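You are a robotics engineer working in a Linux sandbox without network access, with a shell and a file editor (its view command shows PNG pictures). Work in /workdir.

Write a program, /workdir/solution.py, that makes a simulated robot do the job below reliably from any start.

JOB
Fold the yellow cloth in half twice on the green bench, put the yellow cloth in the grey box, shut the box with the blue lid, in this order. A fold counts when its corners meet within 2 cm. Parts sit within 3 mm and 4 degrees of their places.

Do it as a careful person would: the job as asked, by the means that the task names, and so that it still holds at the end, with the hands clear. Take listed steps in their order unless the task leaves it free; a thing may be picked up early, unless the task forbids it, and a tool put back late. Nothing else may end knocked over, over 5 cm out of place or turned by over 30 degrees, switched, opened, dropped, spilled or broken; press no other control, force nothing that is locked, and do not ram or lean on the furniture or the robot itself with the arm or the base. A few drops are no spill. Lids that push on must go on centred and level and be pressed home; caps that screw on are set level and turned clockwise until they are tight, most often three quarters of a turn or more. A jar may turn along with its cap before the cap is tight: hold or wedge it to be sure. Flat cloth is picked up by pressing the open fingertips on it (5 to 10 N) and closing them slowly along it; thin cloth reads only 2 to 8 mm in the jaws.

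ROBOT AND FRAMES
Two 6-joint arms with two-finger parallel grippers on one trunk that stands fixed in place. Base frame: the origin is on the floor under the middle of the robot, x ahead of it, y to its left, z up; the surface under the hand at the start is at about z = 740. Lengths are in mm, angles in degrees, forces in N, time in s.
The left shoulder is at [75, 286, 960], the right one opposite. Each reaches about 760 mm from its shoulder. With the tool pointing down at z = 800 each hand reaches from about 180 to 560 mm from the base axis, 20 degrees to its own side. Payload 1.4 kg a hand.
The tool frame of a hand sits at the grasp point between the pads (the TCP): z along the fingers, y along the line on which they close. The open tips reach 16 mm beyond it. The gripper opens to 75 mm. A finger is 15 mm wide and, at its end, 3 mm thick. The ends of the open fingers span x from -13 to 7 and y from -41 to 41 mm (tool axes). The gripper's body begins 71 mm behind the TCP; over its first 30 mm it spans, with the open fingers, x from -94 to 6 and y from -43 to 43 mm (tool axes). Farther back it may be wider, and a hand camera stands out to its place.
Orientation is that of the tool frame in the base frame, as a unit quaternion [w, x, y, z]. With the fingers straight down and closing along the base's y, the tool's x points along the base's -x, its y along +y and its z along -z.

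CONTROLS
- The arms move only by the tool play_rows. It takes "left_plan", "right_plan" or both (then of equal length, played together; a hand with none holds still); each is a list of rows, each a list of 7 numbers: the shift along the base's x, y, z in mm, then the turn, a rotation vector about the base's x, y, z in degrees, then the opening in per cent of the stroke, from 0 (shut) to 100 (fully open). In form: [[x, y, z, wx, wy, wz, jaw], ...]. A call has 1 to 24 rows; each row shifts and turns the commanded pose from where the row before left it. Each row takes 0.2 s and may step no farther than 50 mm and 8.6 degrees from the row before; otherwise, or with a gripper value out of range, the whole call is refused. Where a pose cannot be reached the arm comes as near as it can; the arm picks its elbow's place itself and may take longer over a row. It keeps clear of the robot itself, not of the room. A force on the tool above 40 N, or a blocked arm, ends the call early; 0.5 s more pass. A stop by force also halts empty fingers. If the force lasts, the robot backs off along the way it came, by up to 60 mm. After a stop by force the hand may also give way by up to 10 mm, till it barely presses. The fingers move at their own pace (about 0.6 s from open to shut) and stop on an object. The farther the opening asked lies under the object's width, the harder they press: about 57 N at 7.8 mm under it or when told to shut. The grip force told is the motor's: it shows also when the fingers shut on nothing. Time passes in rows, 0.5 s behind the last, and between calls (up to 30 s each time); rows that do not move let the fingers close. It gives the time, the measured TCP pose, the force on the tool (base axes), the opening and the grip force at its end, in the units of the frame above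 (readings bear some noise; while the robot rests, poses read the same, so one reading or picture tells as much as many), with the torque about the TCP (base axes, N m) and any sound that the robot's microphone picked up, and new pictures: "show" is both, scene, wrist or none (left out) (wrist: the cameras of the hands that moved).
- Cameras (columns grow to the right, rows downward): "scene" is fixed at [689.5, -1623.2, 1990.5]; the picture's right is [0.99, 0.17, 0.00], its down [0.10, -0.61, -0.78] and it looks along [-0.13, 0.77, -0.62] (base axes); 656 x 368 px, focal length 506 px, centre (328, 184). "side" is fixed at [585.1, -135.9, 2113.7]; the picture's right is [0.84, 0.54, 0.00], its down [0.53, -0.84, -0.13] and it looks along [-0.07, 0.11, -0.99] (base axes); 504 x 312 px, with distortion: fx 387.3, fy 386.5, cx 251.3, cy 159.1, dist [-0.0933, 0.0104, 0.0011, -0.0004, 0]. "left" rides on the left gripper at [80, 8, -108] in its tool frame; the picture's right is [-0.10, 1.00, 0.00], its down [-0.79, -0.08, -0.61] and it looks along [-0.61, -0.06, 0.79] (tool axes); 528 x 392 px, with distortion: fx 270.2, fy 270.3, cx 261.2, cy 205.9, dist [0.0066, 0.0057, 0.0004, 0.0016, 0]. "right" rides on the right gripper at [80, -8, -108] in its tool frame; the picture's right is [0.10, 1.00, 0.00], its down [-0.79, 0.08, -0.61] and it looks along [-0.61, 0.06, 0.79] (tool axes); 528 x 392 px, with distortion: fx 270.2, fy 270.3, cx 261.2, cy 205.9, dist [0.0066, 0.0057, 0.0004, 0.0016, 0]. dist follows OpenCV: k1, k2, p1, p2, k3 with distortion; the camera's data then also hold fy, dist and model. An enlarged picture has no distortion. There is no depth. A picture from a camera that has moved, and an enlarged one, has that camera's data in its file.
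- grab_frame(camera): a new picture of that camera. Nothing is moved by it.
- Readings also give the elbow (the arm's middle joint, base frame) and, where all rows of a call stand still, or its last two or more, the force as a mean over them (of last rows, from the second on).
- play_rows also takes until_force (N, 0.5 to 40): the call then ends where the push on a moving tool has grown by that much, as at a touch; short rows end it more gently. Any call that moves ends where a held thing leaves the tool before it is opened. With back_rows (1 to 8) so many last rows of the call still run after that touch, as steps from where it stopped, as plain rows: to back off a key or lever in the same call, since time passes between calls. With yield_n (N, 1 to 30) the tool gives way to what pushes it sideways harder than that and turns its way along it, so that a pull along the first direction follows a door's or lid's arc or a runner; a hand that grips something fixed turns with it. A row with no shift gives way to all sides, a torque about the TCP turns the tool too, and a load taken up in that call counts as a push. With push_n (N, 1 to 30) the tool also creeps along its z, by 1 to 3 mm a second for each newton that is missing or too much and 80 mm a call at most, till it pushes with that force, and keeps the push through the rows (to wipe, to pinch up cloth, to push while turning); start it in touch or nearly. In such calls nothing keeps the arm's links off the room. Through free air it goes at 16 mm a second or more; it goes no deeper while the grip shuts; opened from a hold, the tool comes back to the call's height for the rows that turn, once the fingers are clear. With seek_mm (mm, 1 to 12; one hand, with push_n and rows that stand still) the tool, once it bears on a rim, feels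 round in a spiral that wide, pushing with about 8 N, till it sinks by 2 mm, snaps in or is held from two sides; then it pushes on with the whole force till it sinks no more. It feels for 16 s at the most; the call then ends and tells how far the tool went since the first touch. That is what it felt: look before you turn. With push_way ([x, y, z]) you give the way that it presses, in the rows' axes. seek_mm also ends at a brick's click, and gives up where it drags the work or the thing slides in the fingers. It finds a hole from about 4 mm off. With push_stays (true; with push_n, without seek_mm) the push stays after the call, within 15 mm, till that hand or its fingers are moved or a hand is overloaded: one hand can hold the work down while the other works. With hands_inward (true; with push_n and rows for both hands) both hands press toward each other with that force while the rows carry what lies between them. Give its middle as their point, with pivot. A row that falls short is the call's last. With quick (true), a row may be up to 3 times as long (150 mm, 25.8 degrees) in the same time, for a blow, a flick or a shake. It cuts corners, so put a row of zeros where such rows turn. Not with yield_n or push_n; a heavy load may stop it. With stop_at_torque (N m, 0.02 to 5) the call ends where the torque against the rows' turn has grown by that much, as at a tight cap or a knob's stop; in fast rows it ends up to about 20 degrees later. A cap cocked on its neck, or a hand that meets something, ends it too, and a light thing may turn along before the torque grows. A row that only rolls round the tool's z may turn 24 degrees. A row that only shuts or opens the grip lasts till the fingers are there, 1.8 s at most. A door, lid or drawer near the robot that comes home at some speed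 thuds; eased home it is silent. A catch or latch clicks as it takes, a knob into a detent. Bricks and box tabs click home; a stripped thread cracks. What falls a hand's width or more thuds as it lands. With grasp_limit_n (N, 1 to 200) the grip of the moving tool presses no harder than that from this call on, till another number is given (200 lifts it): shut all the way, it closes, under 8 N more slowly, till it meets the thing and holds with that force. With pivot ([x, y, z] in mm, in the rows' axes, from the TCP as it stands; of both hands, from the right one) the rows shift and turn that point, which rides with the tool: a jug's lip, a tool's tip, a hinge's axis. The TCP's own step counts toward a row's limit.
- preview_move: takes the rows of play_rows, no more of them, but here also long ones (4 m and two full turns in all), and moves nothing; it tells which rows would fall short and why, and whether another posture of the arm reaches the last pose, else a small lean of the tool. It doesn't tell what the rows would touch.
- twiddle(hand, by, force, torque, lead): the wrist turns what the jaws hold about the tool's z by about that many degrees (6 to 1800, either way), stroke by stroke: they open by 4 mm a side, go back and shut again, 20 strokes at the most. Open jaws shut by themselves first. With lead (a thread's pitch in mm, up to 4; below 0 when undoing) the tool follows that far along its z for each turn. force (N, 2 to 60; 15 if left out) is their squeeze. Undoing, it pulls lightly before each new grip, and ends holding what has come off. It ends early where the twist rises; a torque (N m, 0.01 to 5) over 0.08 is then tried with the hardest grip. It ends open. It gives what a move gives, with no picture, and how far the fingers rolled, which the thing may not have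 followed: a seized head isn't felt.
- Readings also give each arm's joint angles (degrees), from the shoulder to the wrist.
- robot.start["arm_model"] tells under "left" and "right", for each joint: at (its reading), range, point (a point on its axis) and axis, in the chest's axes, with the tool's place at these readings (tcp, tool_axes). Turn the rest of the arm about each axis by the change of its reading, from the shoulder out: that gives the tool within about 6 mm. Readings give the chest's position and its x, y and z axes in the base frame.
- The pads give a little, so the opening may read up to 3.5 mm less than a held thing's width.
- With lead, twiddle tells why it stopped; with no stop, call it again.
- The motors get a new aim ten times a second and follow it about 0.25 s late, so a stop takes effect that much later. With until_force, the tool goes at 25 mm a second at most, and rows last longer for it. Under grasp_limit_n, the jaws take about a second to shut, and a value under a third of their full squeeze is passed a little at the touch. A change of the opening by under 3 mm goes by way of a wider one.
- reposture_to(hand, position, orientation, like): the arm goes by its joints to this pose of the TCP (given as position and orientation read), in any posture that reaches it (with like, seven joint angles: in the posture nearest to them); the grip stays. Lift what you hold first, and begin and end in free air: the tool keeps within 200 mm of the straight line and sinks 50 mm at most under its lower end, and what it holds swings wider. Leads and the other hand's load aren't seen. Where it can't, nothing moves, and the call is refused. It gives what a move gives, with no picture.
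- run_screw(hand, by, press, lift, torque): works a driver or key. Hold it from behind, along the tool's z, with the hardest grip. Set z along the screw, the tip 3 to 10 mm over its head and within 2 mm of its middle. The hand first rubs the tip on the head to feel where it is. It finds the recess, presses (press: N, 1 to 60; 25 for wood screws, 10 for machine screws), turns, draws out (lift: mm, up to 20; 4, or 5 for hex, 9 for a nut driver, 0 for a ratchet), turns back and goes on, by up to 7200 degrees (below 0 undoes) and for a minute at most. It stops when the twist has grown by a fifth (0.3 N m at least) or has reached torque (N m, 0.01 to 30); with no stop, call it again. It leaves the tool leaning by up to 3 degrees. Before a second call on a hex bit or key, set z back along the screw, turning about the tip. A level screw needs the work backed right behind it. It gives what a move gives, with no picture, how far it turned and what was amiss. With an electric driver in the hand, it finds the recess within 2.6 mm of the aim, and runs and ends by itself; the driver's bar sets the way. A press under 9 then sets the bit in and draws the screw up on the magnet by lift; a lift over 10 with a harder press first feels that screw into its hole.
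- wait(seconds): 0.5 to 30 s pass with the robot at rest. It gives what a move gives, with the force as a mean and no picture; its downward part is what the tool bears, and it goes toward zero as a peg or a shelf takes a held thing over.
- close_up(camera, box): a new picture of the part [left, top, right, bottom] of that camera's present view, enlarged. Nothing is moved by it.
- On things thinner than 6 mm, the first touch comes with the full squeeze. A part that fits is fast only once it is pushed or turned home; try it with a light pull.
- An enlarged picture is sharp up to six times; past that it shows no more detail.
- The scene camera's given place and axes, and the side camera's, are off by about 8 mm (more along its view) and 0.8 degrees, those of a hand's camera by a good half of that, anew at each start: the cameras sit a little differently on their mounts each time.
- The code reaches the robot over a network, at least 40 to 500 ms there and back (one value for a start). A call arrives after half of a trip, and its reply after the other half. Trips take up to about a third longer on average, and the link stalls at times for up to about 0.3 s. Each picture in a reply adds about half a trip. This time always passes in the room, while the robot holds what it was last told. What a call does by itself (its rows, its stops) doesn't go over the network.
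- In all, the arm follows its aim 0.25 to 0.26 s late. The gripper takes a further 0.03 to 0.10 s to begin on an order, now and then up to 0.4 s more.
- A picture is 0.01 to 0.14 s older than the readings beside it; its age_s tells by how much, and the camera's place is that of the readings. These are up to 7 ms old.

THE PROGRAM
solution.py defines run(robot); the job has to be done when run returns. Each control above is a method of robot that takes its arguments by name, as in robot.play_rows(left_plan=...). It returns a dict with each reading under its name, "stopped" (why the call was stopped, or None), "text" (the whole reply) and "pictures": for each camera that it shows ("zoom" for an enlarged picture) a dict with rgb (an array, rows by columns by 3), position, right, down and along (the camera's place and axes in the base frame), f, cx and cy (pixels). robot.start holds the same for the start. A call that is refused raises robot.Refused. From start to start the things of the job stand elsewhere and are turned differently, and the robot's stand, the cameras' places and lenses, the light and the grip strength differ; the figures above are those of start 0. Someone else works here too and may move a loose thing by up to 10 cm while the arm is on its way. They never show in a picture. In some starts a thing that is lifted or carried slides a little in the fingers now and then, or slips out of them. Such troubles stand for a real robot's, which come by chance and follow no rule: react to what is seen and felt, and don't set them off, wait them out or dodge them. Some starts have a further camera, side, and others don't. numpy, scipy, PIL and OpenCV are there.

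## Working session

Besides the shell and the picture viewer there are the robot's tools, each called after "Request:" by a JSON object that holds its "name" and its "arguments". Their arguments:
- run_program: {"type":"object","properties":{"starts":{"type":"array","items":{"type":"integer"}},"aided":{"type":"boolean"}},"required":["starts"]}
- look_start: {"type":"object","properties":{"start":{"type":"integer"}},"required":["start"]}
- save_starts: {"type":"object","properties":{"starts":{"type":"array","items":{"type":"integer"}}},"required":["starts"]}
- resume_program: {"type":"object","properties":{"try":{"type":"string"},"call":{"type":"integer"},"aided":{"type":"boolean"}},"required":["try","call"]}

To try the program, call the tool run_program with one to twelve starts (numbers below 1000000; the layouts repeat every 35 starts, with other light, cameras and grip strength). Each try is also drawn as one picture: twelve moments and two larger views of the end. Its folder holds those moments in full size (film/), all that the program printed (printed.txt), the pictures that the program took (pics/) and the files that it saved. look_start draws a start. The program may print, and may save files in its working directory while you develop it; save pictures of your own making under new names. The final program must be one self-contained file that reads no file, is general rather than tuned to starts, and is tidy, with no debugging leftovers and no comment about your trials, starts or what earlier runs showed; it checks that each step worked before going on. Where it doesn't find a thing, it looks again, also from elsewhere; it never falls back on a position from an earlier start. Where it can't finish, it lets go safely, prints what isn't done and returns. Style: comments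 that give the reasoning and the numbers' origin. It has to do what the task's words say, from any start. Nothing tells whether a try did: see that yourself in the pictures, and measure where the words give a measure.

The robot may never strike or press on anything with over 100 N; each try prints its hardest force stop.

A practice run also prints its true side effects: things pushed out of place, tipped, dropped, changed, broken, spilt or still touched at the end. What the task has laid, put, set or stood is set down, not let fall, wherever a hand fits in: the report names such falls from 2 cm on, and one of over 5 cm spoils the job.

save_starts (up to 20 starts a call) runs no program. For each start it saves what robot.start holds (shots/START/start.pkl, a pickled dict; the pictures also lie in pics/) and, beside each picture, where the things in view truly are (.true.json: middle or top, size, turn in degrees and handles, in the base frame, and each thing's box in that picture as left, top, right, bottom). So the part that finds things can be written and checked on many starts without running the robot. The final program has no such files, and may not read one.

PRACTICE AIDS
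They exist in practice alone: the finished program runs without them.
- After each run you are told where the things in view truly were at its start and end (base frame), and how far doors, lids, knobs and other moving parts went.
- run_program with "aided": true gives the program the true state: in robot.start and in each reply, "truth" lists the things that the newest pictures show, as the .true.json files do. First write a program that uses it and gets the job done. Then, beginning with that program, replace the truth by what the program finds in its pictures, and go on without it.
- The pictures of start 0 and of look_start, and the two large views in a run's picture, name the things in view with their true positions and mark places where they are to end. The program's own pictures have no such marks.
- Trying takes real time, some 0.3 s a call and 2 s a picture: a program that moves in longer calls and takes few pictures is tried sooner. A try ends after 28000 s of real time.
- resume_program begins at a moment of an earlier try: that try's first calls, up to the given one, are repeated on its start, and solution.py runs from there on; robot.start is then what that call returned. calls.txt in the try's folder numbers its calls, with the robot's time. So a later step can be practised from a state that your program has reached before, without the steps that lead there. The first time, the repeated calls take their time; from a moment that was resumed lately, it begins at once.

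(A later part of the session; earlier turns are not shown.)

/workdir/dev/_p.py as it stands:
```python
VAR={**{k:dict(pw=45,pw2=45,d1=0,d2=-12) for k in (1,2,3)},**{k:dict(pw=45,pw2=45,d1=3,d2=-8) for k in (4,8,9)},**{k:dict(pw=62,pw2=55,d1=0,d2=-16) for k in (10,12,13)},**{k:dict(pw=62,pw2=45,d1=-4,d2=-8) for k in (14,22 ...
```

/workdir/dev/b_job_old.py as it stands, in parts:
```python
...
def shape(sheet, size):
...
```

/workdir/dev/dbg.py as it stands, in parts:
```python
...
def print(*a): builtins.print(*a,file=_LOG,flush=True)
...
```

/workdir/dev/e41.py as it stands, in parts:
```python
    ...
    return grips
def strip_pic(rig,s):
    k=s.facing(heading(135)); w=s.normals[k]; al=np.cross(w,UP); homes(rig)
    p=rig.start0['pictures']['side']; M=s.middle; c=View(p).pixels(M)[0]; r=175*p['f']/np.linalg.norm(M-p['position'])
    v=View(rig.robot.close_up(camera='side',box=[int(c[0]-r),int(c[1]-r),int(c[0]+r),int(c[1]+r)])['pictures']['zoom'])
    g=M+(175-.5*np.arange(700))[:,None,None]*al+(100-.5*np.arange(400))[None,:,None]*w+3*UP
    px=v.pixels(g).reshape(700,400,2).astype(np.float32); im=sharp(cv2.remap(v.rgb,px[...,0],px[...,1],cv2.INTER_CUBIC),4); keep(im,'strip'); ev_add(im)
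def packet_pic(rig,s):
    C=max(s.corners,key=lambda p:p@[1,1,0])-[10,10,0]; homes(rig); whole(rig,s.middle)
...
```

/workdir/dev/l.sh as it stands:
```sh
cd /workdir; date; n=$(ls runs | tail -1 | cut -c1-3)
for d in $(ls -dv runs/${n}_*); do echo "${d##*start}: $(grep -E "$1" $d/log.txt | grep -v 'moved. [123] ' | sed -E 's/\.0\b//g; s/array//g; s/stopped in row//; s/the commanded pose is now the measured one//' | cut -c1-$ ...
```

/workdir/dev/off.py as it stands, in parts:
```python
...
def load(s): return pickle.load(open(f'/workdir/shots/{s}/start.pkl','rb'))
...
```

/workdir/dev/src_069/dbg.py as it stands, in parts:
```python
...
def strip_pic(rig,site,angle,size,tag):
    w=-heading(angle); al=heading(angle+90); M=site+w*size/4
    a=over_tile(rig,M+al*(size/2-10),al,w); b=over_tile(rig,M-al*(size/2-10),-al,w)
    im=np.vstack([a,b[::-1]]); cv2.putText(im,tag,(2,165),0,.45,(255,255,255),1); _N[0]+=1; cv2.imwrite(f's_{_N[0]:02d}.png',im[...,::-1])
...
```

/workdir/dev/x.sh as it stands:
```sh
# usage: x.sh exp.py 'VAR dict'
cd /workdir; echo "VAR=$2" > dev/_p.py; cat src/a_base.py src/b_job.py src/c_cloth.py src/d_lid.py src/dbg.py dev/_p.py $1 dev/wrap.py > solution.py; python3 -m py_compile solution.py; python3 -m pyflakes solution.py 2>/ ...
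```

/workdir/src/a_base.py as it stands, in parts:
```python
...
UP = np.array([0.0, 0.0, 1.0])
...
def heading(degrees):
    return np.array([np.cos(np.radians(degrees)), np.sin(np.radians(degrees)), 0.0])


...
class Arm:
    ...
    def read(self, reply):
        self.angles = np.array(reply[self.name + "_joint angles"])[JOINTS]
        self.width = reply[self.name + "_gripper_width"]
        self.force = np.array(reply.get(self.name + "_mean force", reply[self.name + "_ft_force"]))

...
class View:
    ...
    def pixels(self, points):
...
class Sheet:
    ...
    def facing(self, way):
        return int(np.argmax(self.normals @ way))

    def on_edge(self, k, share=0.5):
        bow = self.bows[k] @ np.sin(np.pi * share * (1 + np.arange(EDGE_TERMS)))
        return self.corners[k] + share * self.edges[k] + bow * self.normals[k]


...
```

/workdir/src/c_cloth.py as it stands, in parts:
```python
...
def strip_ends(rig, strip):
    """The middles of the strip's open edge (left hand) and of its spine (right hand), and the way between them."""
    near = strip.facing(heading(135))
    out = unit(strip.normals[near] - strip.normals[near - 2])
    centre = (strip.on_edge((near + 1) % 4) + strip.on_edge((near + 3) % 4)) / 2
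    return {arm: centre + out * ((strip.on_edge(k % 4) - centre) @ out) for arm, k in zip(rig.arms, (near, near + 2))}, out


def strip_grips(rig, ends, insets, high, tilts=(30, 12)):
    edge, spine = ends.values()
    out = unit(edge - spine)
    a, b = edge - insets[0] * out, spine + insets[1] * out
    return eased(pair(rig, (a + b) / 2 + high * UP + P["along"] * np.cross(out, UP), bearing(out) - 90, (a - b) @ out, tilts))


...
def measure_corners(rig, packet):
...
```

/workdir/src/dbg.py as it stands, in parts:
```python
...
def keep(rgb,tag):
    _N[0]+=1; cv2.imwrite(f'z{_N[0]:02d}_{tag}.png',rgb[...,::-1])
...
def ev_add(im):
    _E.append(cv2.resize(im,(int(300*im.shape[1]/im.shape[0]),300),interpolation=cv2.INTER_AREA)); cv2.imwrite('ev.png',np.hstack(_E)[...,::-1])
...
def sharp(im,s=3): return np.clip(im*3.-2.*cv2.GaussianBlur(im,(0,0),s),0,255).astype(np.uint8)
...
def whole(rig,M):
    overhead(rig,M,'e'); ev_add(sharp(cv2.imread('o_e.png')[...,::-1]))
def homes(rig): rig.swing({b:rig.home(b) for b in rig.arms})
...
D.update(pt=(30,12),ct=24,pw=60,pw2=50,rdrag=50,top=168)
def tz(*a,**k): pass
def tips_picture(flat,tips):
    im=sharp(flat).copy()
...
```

View /workdir/dev/m.png

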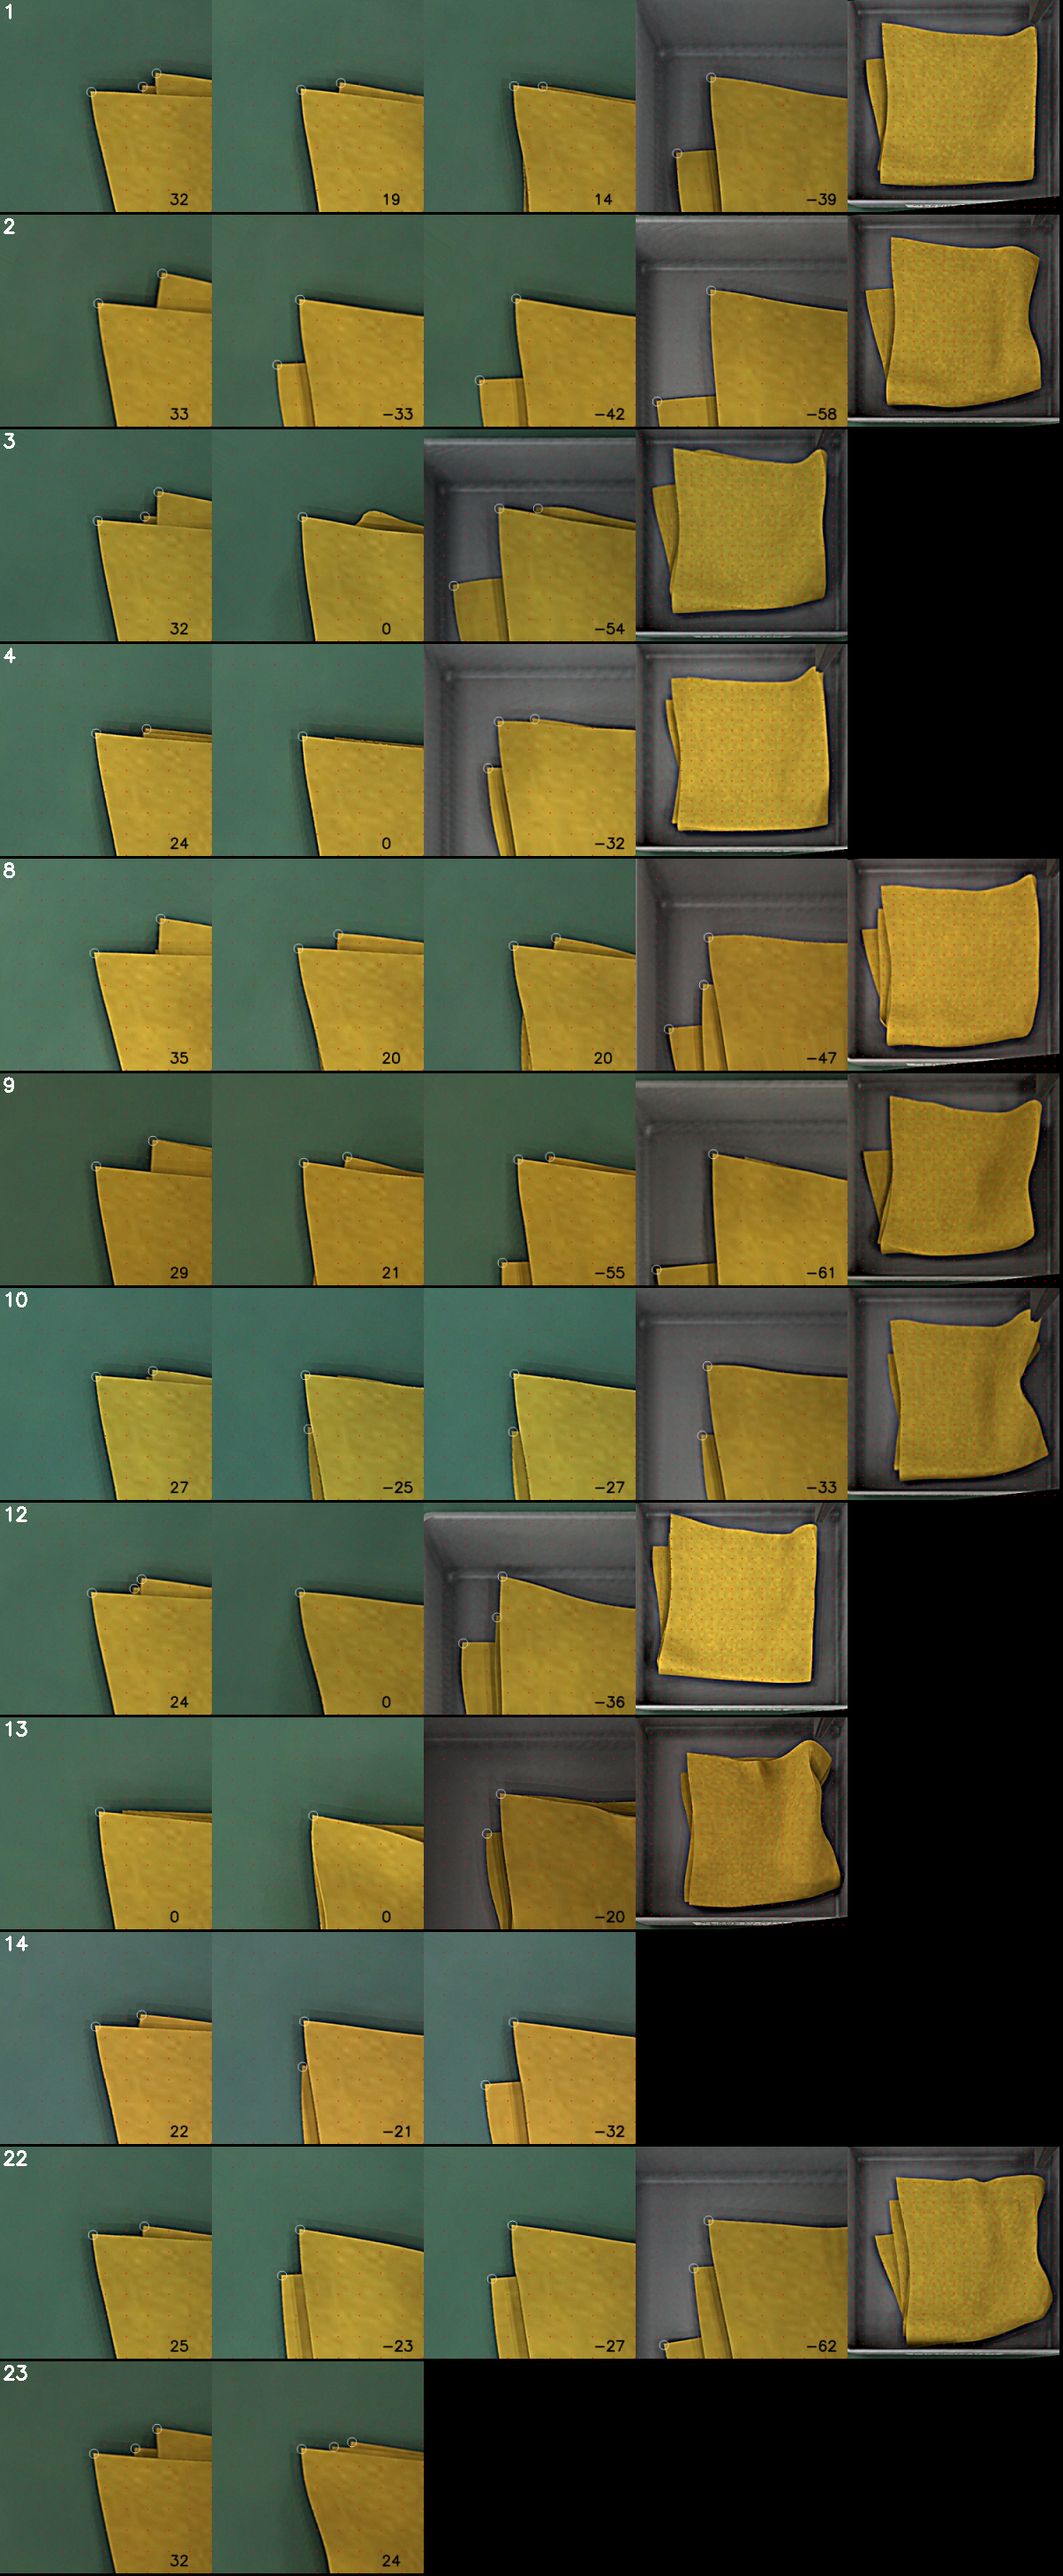

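```bash
cd /workdir; python3 - <<'EOF'
s=open('src/c_cloth.py').read()
s=s.replace('''    return {arm: centre + out * ((strip.on_edge(k % 4) - centre) @ out) for arm, k in zip(rig.arms, (near, near + 2))}, out''',
'''    return {arm: centre + out * ((strip.on_edge(k % 4) - centre) @ out) + along * np.cross(out, UP)
            for arm, k, along in zip(rig.arms, (near, near + 2), P["al"])}, out''')
s=s.replace(' + P["along"] * np.cross(out, UP)','')
open('src/c_cloth.py','w').write(s)
d=open('src/dbg.py').read()
d=d.replace("def tz(*a,**k): pass\n","D.update(al=(0,0))\n_tz=tz\ndef tz(*a,**k): pass\n")
d+='''def strip_pic(rig,s):
    k=s.facing(heading(135)); w=s.normals[k]; al=np.cross(w,UP); homes(rig)
    p=rig.start0['pictures']['side']; M=s.middle; c=View(p).pixels(M)[0]; r=175*p['f']/np.linalg.norm(M-p['position'])
    v=View(rig.robot.close_up(camera='side',box=[int(c[0]-r),int(c[1]-r),int(c[0]+r),int(c[1]+r)])['pictures']['zoom'])
    g=M+(175-.5*np.arange(700))[:,None,None]*al+(100-.5*np.arange(400))[None,:,None]*w+3*UP
    px=v.pixels(g).reshape(700,400,2).astype(np.float32); im=sharp(cv2.remap(v.rgb,px[...,0],px[...,1],cv2.INTER_CUBIC),4); keep(im,'strip'); ev_add(im)
'''
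open('src/dbg.py','w').write(d)
EOF
cat > dev/e.py <<'EOF'
def let_go(rig): raise Done
def tz(rig,arm,C,mm):
    if arm.width<30: _tz(rig,arm,C,mm)
def stage(rig,n,s):
    if n==1: strip_pic(rig,s)
    if n==2:
        m=measure_corners(rig,s); homes(rig); whole(rig,s.middle)
        raise Done
EOF
python3 -c "
import json;j=json.load(open('shots/1/pics/000_side.true.json'));print([t for t in (j if isinstance(j,list) else list(j.values())[-1]) if 'cloth' in t['name']])"
bash dev/x.sh dev/e.py "{**{k:dict(al=(6,6)) for k in (1,2)},**{k:dict(al=(4,10),offs=(-4,-1),i=14) for k in (3,4,8)},**{k:dict(al=(4,10),offs=(-4,-4),i=16) for k in (9,10)},**{k:dict(al=(4,10),offs=(-7,0),i=16) for k in (12,13,14)},**{k:dict(al=(4,10),offs=(-2,-1),drag1=8) for k in (22,23)}}"
```

```text
[{'name': 'yellow cloth', 'centre': [479.0, -72.0, 741.0], 'corners': [[619.0, -229.0, 741.0], [632.0, 73.0, 741.0], [329.0, 91.0, 742.0], [317.0, -211.0, 741.0]], 'top_z': 742.0, 'box': [180, 115, 258, 190]}]
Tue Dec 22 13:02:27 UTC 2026
```

Request:
{"name": "run_program", "arguments": {"starts": [1,2,3,4,8,9,10,12,13,14,22,23], "aided": true}}

```text
start 1: the program ran to its end; ended at 133 s after 86 calls; force stops 0; side effects: none; picture: runs/105_start1/film.png
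truly, at the start (base frame, mm): yellow cloth middle [479.0, -72.0, 741.0]; green bench top [599.0, -50.0, 740.0], turned -90.0 degrees; box top [450.0, -370.0, 744.0], turned -90.0 degrees; blue lid middle [436.0, 246.0, 758.0], turned 1.0 degrees; grey box middle [450.0, -370.0, 762.0], turned -90.0 degrees
truly, at the end (base frame, mm): yellow cloth middle [448.0, -25.0, 747.0]; green bench top [599.0, -50.0, 740.0], turned -90.0 degrees; box top [450.0, -370.0, 744.0], turned -90.0 degrees; blue lid middle [436.0, 246.0, 758.0], turned 1.0 degrees; grey box middle [450.0, -370.0, 762.0], turned -90.0 degrees

start 2: the program ran to its end; ended at 119 s after 87 calls; force stops 0; side effects: none; picture: runs/105_start2/film.png
truly, at the start (base frame, mm): yellow cloth middle [447.0, -26.0, 741.0]; green bench top [549.0, -50.0, 740.0], turned -90.0 degrees; box top [400.0, -370.0, 744.0], turned -90.0 degrees; blue lid middle [412.0, 326.0, 758.0], turned -103.0 degrees; grey box middle [400.0, -370.0, 762.0], turned -90.0 degrees
truly, at the end (base frame, mm): yellow cloth middle [431.0, -9.0, 748.0]; green bench top [549.0, -50.0, 740.0], turned -90.0 degrees; box top [400.0, -370.0, 744.0], turned -90.0 degrees; blue lid middle [412.0, 326.0, 758.0], turned -103.0 degrees; grey box middle [400.0, -370.0, 762.0], turned -90.0 degrees

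start 3: the program ran to its end; ended at 149 s after 87 calls; force stops 0; side effects: none; picture: runs/105_start3/film.png
truly, at the start (base frame, mm): yellow cloth middle [392.0, 21.0, 741.0]; green bench top [549.0, 0.0, 740.0], turned -90.0 degrees; box top [400.0, -320.0, 744.0], turned -90.0 degrees; blue lid middle [432.0, 356.0, 758.0], turned 54.0 degrees; grey box middle [400.0, -320.0, 762.0], turned -90.0 degrees
truly, at the end (base frame, mm): yellow cloth middle [441.0, 18.0, 749.0]; green bench top [549.0, 0.0, 740.0], turned -90.0 degrees; box top [400.0, -320.0, 744.0], turned -90.0 degrees; blue lid middle [432.0, 356.0, 758.0], turned 54.0 degrees; grey box middle [400.0, -320.0, 762.0], turned -90.0 degrees

start 4: the program ran to its end; ended at 124 s after 85 calls; force stops 0; side effects: none; picture: runs/105_start4/film.png
truly, at the start (base frame, mm): yellow cloth middle [375.0, 2.0, 741.0]; green bench top [549.0, 0.0, 740.0], turned -90.0 degrees; box top [400.0, -320.0, 744.0], turned -90.0 degrees; blue lid middle [519.0, 420.0, 758.0], turned 106.0 degrees; grey box middle [400.0, -320.0, 762.0], turned -90.0 degrees
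truly, at the end (base frame, mm): yellow cloth middle [444.0, 6.0, 747.0]; green bench top [549.0, 0.0, 740.0], turned -90.0 degrees; box top [400.0, -320.0, 744.0], turned -90.0 degrees; blue lid middle [519.0, 420.0, 758.0], turned 106.0 degrees; grey box middle [400.0, -320.0, 762.0], turned -90.0 degrees

start 8: the program ran to its end; ended at 128 s after 81 calls; force stops 0; side effects: none; picture: runs/105_start8/film.png
truly, at the start (base frame, mm): yellow cloth middle [514.0, -42.0, 741.0]; green bench top [649.0, -50.0, 740.0], turned -90.0 degrees; box top [500.0, -370.0, 744.0], turned -90.0 degrees; blue lid middle [570.0, 317.0, 758.0], turned 94.0 degrees; grey box middle [500.0, -370.0, 762.0], turned -90.0 degrees
truly, at the end (base frame, mm): yellow cloth middle [492.0, -43.0, 748.0]; green bench top [649.0, -50.0, 740.0], turned -90.0 degrees; box top [500.0, -370.0, 744.0], turned -90.0 degrees; blue lid middle [570.0, 317.0, 758.0], turned 94.0 degrees; grey box middle [500.0, -370.0, 762.0], turned -90.0 degrees
fold: the cloth lies crumpled

start 9: the program ran to its end; ended at 132 s after 88 calls; force stops 0; side effects: none; picture: runs/105_start9/film.png
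truly, at the start (base frame, mm): yellow cloth middle [396.0, -46.0, 741.0]; green bench top [549.0, 0.0, 740.0], turned -90.0 degrees; box top [400.0, -320.0, 744.0], turned -90.0 degrees; blue lid middle [459.0, 301.0, 758.0], turned -161.0 degrees; grey box middle [400.0, -320.0, 762.0], turned -90.0 degrees
truly, at the end (base frame, mm): yellow cloth middle [442.0, 5.0, 748.0]; green bench top [549.0, 0.0, 740.0], turned -90.0 degrees; box top [400.0, -320.0, 744.0], turned -90.0 degrees; blue lid middle [459.0, 301.0, 758.0], turned -161.0 degrees; grey box middle [400.0, -320.0, 762.0], turned -90.0 degrees

start 10: the program ran to its end; ended at 158 s after 86 calls; force stops 0; side effects: none; picture: runs/105_start10/film.png
truly, at the start (base frame, mm): yellow cloth middle [380.0, -56.0, 741.0]; green bench top [549.0, -50.0, 740.0], turned -90.0 degrees; box top [400.0, -370.0, 744.0], turned -90.0 degrees; blue lid middle [454.0, 301.0, 758.0], turned 178.0 degrees; grey box middle [400.0, -370.0, 762.0], turned -90.0 degrees
truly, at the end (base frame, mm): yellow cloth middle [441.0, -24.0, 747.0]; green bench top [549.0, -50.0, 740.0], turned -90.0 degrees; box top [400.0, -370.0, 744.0], turned -90.0 degrees; blue lid middle [454.0, 301.0, 758.0], turned 178.0 degrees; grey box middle [400.0, -370.0, 762.0], turned -90.0 degrees

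start 12: the program ran to its end; ended at 141 s after 86 calls; force stops 0; side effects: none; picture: runs/105_start12/film.png
truly, at the start (base frame, mm): yellow cloth middle [458.0, -19.0, 741.0]; green bench top [599.0, 0.0, 740.0], turned -90.0 degrees; box top [450.0, -320.0, 744.0], turned -90.0 degrees; blue lid middle [472.0, 371.0, 758.0], turned 111.0 degrees; grey box middle [450.0, -320.0, 762.0], turned -90.0 degrees
truly, at the end (base frame, mm): yellow cloth middle [466.0, 0.0, 750.0]; green bench top [599.0, 0.0, 740.0], turned -90.0 degrees; box top [450.0, -320.0, 744.0], turned -90.0 degrees; blue lid middle [472.0, 371.0, 758.0], turned 111.0 degrees; grey box middle [450.0, -320.0, 762.0], turned -90.0 degrees

start 13: the program ran to its end; ended at 78 s after 56 calls; force stops 0; side effects: none; picture: runs/105_start13/film.png
truly, at the start (base frame, mm): yellow cloth middle [426.0, -17.0, 741.0]; green bench top [599.0, 0.0, 740.0], turned -90.0 degrees; box top [450.0, -320.0, 744.0], turned -90.0 degrees; blue lid middle [504.0, 355.0, 758.0], turned 124.0 degrees; grey box middle [450.0, -320.0, 762.0], turned -90.0 degrees
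truly, at the end (base frame, mm): yellow cloth middle [433.0, 15.0, 742.0]; green bench top [599.0, 0.0, 740.0], turned -90.0 degrees; box top [450.0, -320.0, 744.0], turned -90.0 degrees; blue lid middle [504.0, 355.0, 758.0], turned 124.0 degrees; grey box middle [450.0, -320.0, 762.0], turned -90.0 degrees
fold: the cloth has been moved

start 14: the program ran to its end; ended at 135 s after 88 calls; force stops 0; side effects: none; picture: runs/105_start14/film.png
truly, at the start (base frame, mm): yellow cloth middle [416.0, -40.0, 741.0]; green bench top [549.0, -50.0, 740.0], turned -90.0 degrees; box top [400.0, -370.0, 744.0], turned -90.0 degrees; blue lid middle [440.0, 389.0, 758.0], turned -97.0 degrees; grey box middle [400.0, -370.0, 762.0], turned -90.0 degrees
truly, at the end (base frame, mm): yellow cloth middle [435.0, -25.0, 744.0]; green bench top [549.0, -50.0, 740.0], turned -90.0 degrees; box top [400.0, -370.0, 744.0], turned -90.0 degrees; blue lid middle [440.0, 389.0, 758.0], turned -97.0 degrees; grey box middle [400.0, -370.0, 762.0], turned -90.0 degrees

start 22: the program ran to its end; ended at 133 s after 88 calls; force stops 0; side effects: none; picture: runs/105_start22/film.png
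truly, at the start (base frame, mm): yellow cloth middle [412.0, -37.0, 741.0]; green bench top [549.0, -50.0, 740.0], turned -90.0 degrees; box top [400.0, -370.0, 744.0], turned -90.0 degrees; blue lid middle [371.0, 266.0, 758.0], turned 139.0 degrees; grey box middle [400.0, -370.0, 762.0], turned -90.0 degrees
truly, at the end (base frame, mm): yellow cloth middle [432.0, -23.0, 746.0]; green bench top [549.0, -50.0, 740.0], turned -90.0 degrees; box top [400.0, -370.0, 744.0], turned -90.0 degrees; blue lid middle [371.0, 266.0, 758.0], turned 139.0 degrees; grey box middle [400.0, -370.0, 762.0], turned -90.0 degrees

start 23: the program ran to its end; ended at 152 s after 87 calls; force stops 0; side effects: none; picture: runs/105_start23/film.png
truly, at the start (base frame, mm): yellow cloth middle [369.0, -37.0, 741.0]; green bench top [549.0, -50.0, 740.0], turned -90.0 degrees; box top [400.0, -370.0, 744.0], turned -90.0 degrees; blue lid middle [507.0, 324.0, 758.0], turned 144.0 degrees; grey box middle [400.0, -370.0, 762.0], turned -90.0 degrees
truly, at the end (base frame, mm): yellow cloth middle [445.0, -24.0, 747.0]; green bench top [549.0, -50.0, 740.0], turned -90.0 degrees; box top [400.0, -370.0, 744.0], turned -90.0 degrees; blue lid middle [507.0, 324.0, 758.0], turned 144.0 degrees; grey box middle [400.0, -370.0, 762.0], turned -90.0 degrees
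```

```bash
cd /workdir; W=66 bash dev/l.sh 'VAR|TROUBLE|^extent|^tips|STOPPED' | cut -c1-520; S=.75 X=2400 python3 - <<'EOF'
import cv2,glob,numpy as np
ims=[]
for d in sorted(glob.glob('runs/105_*'),key=lambda d:int(d.split('start')[-1])):
    im=cv2.imread(d+'/ev.png'); im=np.pad(im,((0,3),(0,1180-im.shape[1]),(0,0))); cv2.putText(im,d.split('start')[-1],(180,25),0,0.9,(255,255,255),2); ims.append(im)
cv2.imwrite('dev/m.png',cv2.resize(np.vstack([np.hstack(ims[k:k+2]) for k in range(0,12,2)]),None,fx=.85,fy=.85,interpolation=cv2.INTER_AREA))
EOF
```

```text
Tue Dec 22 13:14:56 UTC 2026
1: VAR {'al': (6, 6)}|extent [128, 129, 130, 130] [2.1, 2.4]|extents [119, 113] 4.5 3.1|tips 36.95 [[12, -29], [10, -1], [9, -1], [2, 7]]|
2: VAR {'al': (6, 6)}|extent [127, 128, 130, 132] [1.8, 2.2]|extents [121, 112] 3.6 6.8|tips 29.13 [[15, -22], [8, 7]]|
3: VAR {'al': (4, 10), 'offs': (-4, -1), 'i': 14}|extent [105, 129, 129, 128] [3.1, 2]|extents [129, 118] 3.4 3.1|tips -39.72 [[23, -26], [22, -13], [7, 4], [0, 6]]|
4: VAR {'al': (4, 10), 'offs': (-4, -1), 'i': 14}|extent [128, 128, 130, 131] [2.2, 2.2]|extents [121, 110] 6.4 3.4|tips 44.45 [[16, -31], [10, 4], [-4, 9]]|
8: VAR {'al': (4, 10), 'offs': (-4, -1), 'i': 14}|extent [123, 126, 129, None] [2.4, 2.5]|extents [114, 127] 11.8 1.6|TROUBLE fold the cloth lies crumpled|
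9: VAR {'al': (4, 10), 'offs': (-4, -4), 'i': 16}|STOPPED 34.9 [' 6 (right hand): the held thing left the tool; '] [|extent [111, 128, 130, None] [2.4, 1.5]|extents [129, 112] 3.5 3.3|tips -32.82 [[10, 7], [-19, 22]]|
10: VAR {'al': (4, 10), 'offs': (-4, -4), 'i': 16}|extent [105, 130, 133, 133] [2, 1.6]|extents [120, 106] 5.2 3|tips 43.17 [[24, -34], [25, -17], [11, -3], [4, 4]]|
12: VAR {'al': (4, 10), 'offs': (-7, 0), 'i': 16}|extent [103, None, 128, 130] [2.4, 2.2]|extents [129, 113] 5.7 2.8|tips -34.53 [[11, 5], [-21, 16]]|
13: VAR {'al': (4, 10), 'offs': (-7, 0), 'i': 16}|extent [106, 135, 130, 130] [3, 2.6]|TROUBLE fold the cloth has been moved|
14: VAR {'al': (4, 10), 'offs': (-7, 0), 'i': 16}|extent [107, None, 131, 131] [2.4, 2.3]|extents [124, 112] 4.9 3.1|tips -9.3 [[7, 1], [-1, 6]]|
22: VAR {'al': (4, 10), 'offs': (-2, -1), 'drag1': 8}|extent [129, 130, 131, 132] [2.1, 2.2]|extents [121, 119] 3.9 3.4|tips 43.57 [[15, -37], [5, 5]]|
23: VAR {'al': (4, 10), 'offs': (-2, -1), 'drag1': 8}|extent [128, 129, 131, 130] [2.1, 1.8]|extents [118, 110] 4.1 3.3|tips 36.85 [[13, -26], [7, 3], [-3, 7]]|
```

View /workdir/dev/m.png

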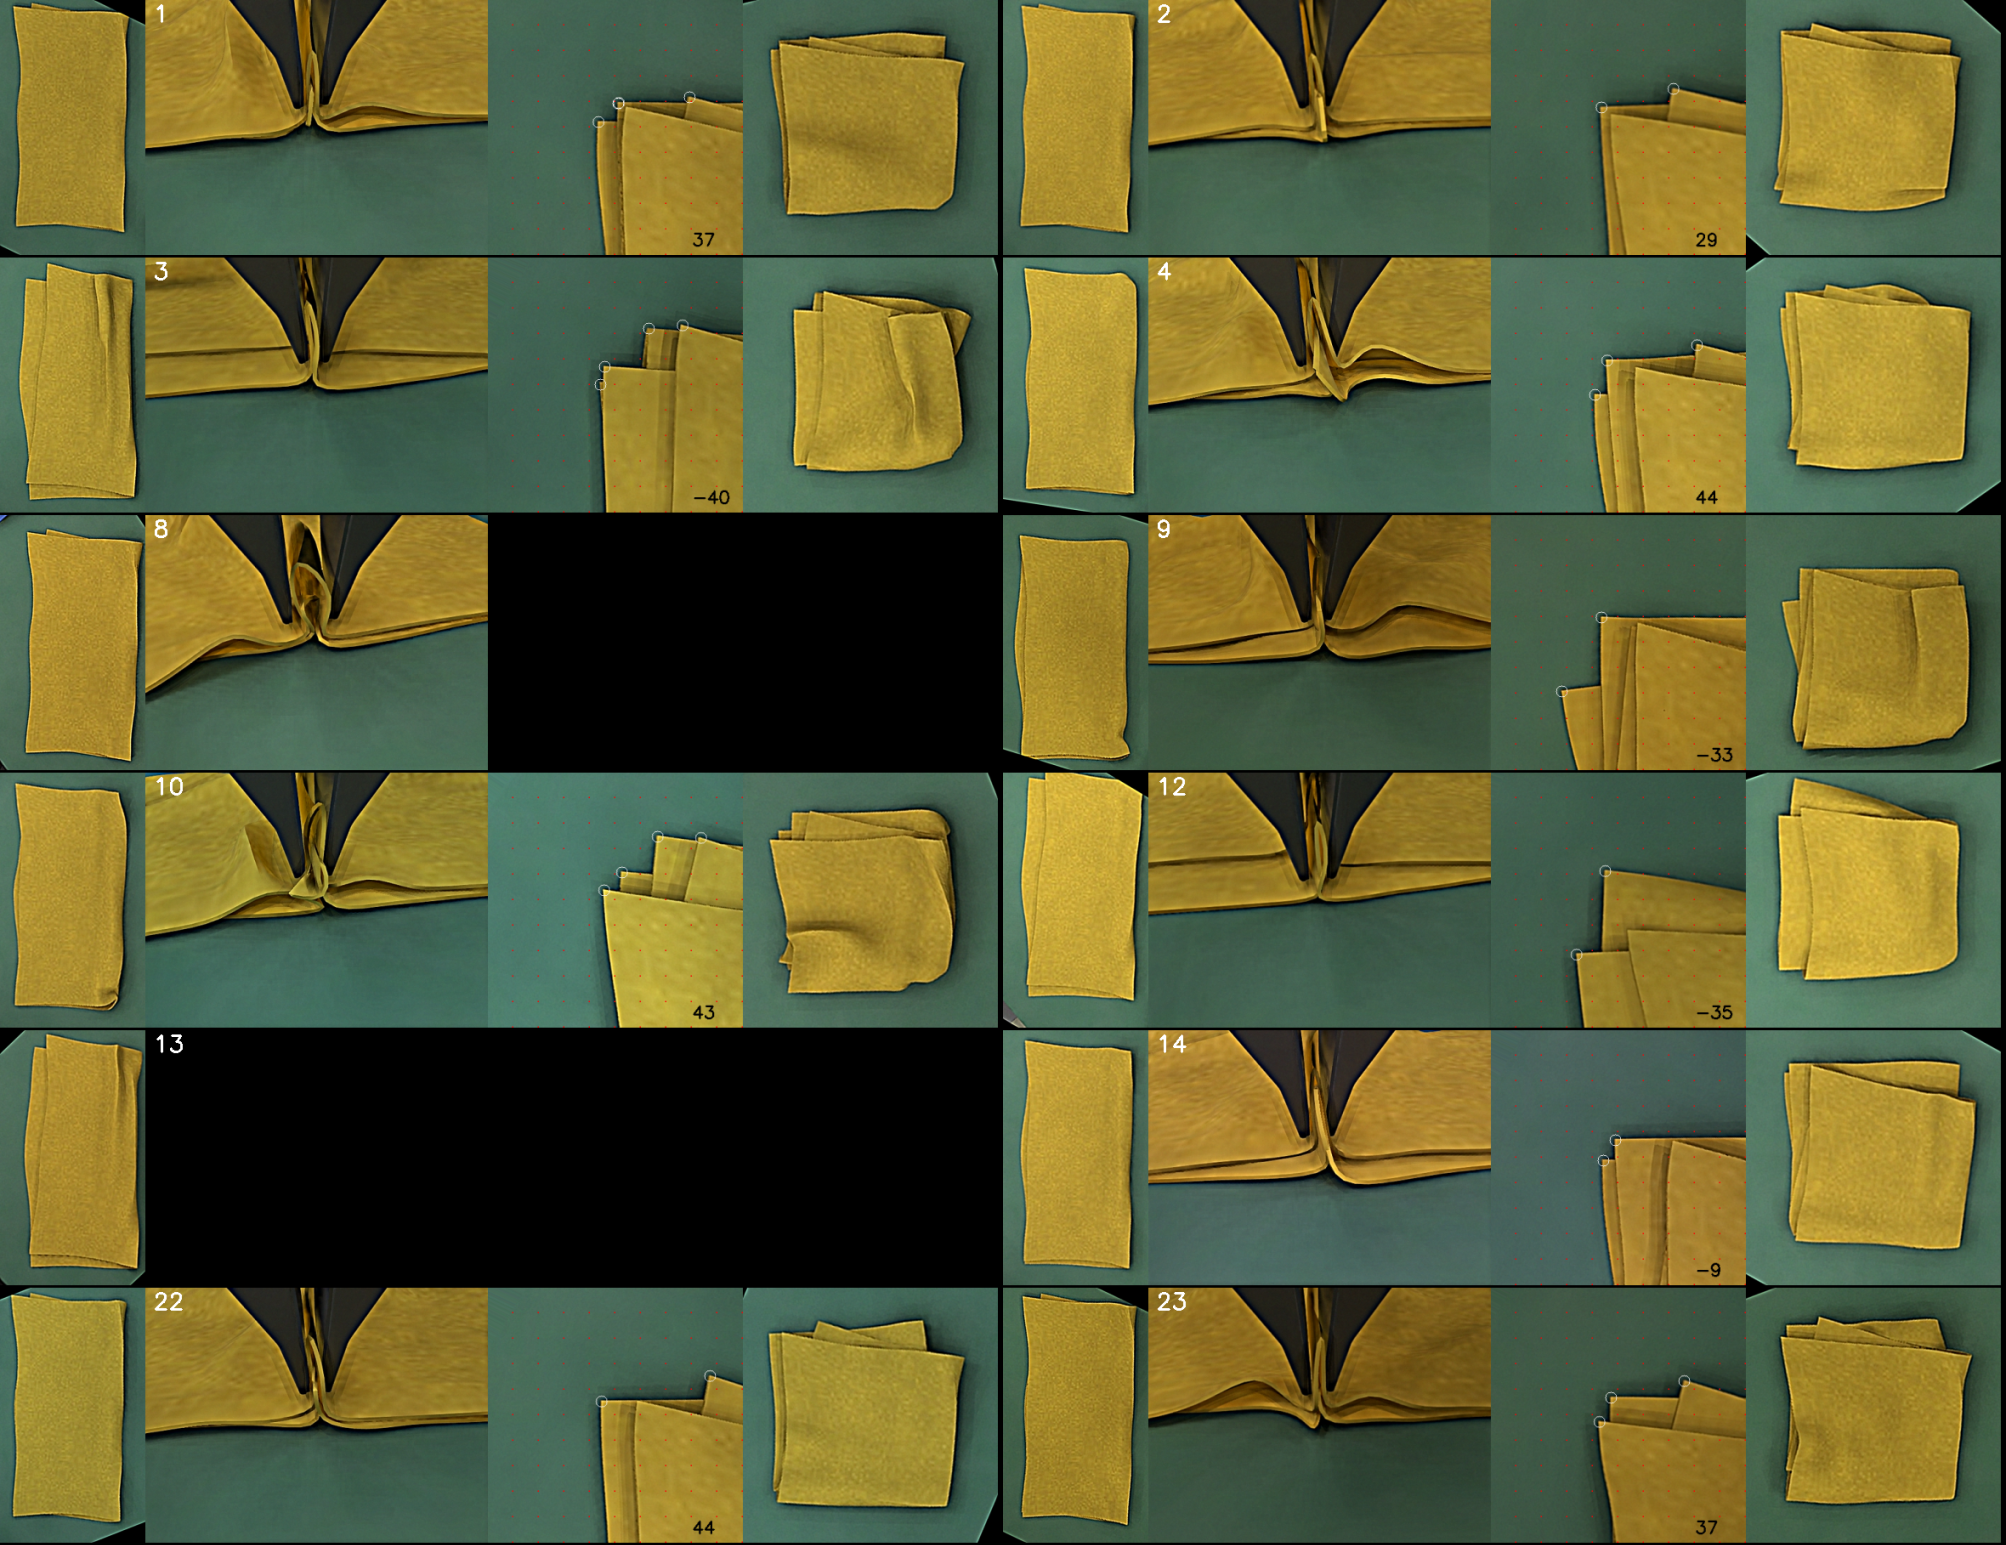

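```bash
cd /workdir; ls; wc -l src/*.py dev/*.py | tail -70; cat dev/x.sh; cat dev/l.sh
```

```text
__pycache__
dev
pics
runs
shots
solution.py
src
start0
   145 dev/e25.py
    54 dev/e27.py
     6 dev/e3.py
    37 dev/e30.py
    44 dev/e31.py
    26 dev/e32.py
    39 dev/e33.py
    37 dev/e34.py
    28 dev/e35.py
    29 dev/e36.py
    38 dev/e37.py
    67 dev/e38.py
    85 dev/e39.py
     5 dev/e4.py
    19 dev/e40.py
    96 dev/e41.py
   104 dev/e42.py
   109 dev/e43.py
    17 dev/e5.py
    33 dev/e6.py
     8 dev/e7.py
     7 dev/e8.py
    24 dev/e9.py
    21 dev/e_cal.py
    12 dev/ev.py
    13 dev/ex.py
    23 dev/f1.py
    24 dev/f1a.py
    10 dev/f2.py
    16 dev/f3.py
     6 dev/f4.py
   149 dev/fold.py
    10 dev/im.py
    47 dev/kin.py
    11 dev/lay.py
    83 dev/lib0.py
    13 dev/list.py
    19 dev/mont.py
     7 dev/off.py
    32 dev/off2.py
    33 dev/off3.py
     9 dev/om.py
    15 dev/om2.py
    11 dev/om3.py
    22 dev/q1.py
     7 dev/r22.py
     8 dev/r25.py
    22 dev/reg.py
     7 dev/sm.py
     7 dev/sm2.py
    19 dev/t1.py
     9 dev/t2.py
    17 dev/t_away.py
    15 dev/t_bow.py
    41 dev/t_cal.py
    28 dev/t_dn.py
    15 dev/t_far.py
    29 dev/t_far2.py
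    15 dev/t_flip.py
     7 dev/t_in.py
    15 dev/t_k.py
    19 dev/t_plan.py
    13 dev/t_reach.py
    10 dev/t_shape.py
    14 dev/t_spat.py
    32 dev/t_sq.py
     7 dev/t_x.py
    26 dev/tips.py
     7 dev/wrap.py
  6428 total
# usage: x.sh exp.py 'VAR dict'
cd /workdir; echo "VAR=$2" > dev/_p.py; cat src/a_base.py src/b_job.py src/c_cloth.py src/d_lid.py src/dbg.py dev/_p.py $1 dev/wrap.py > solution.py; python3 -m py_compile solution.py; python3 -m pyflakes solution.py 2>/dev/null | grep -v "multiple\|unused\|redefinition"; date
cd /workdir; date; n=$(ls runs | tail -1 | cut -c1-3)
for d in $(ls -dv runs/${n}_*); do echo "${d##*start}: $(grep -E "$1" $d/log.txt | grep -v 'moved. [123] ' | sed -E 's/\.0\b//g; s/array//g; s/stopped in row//; s/the commanded pose is now the measured one//' | cut -c1-${W:-150} | tr '\n' '|')"; done
```

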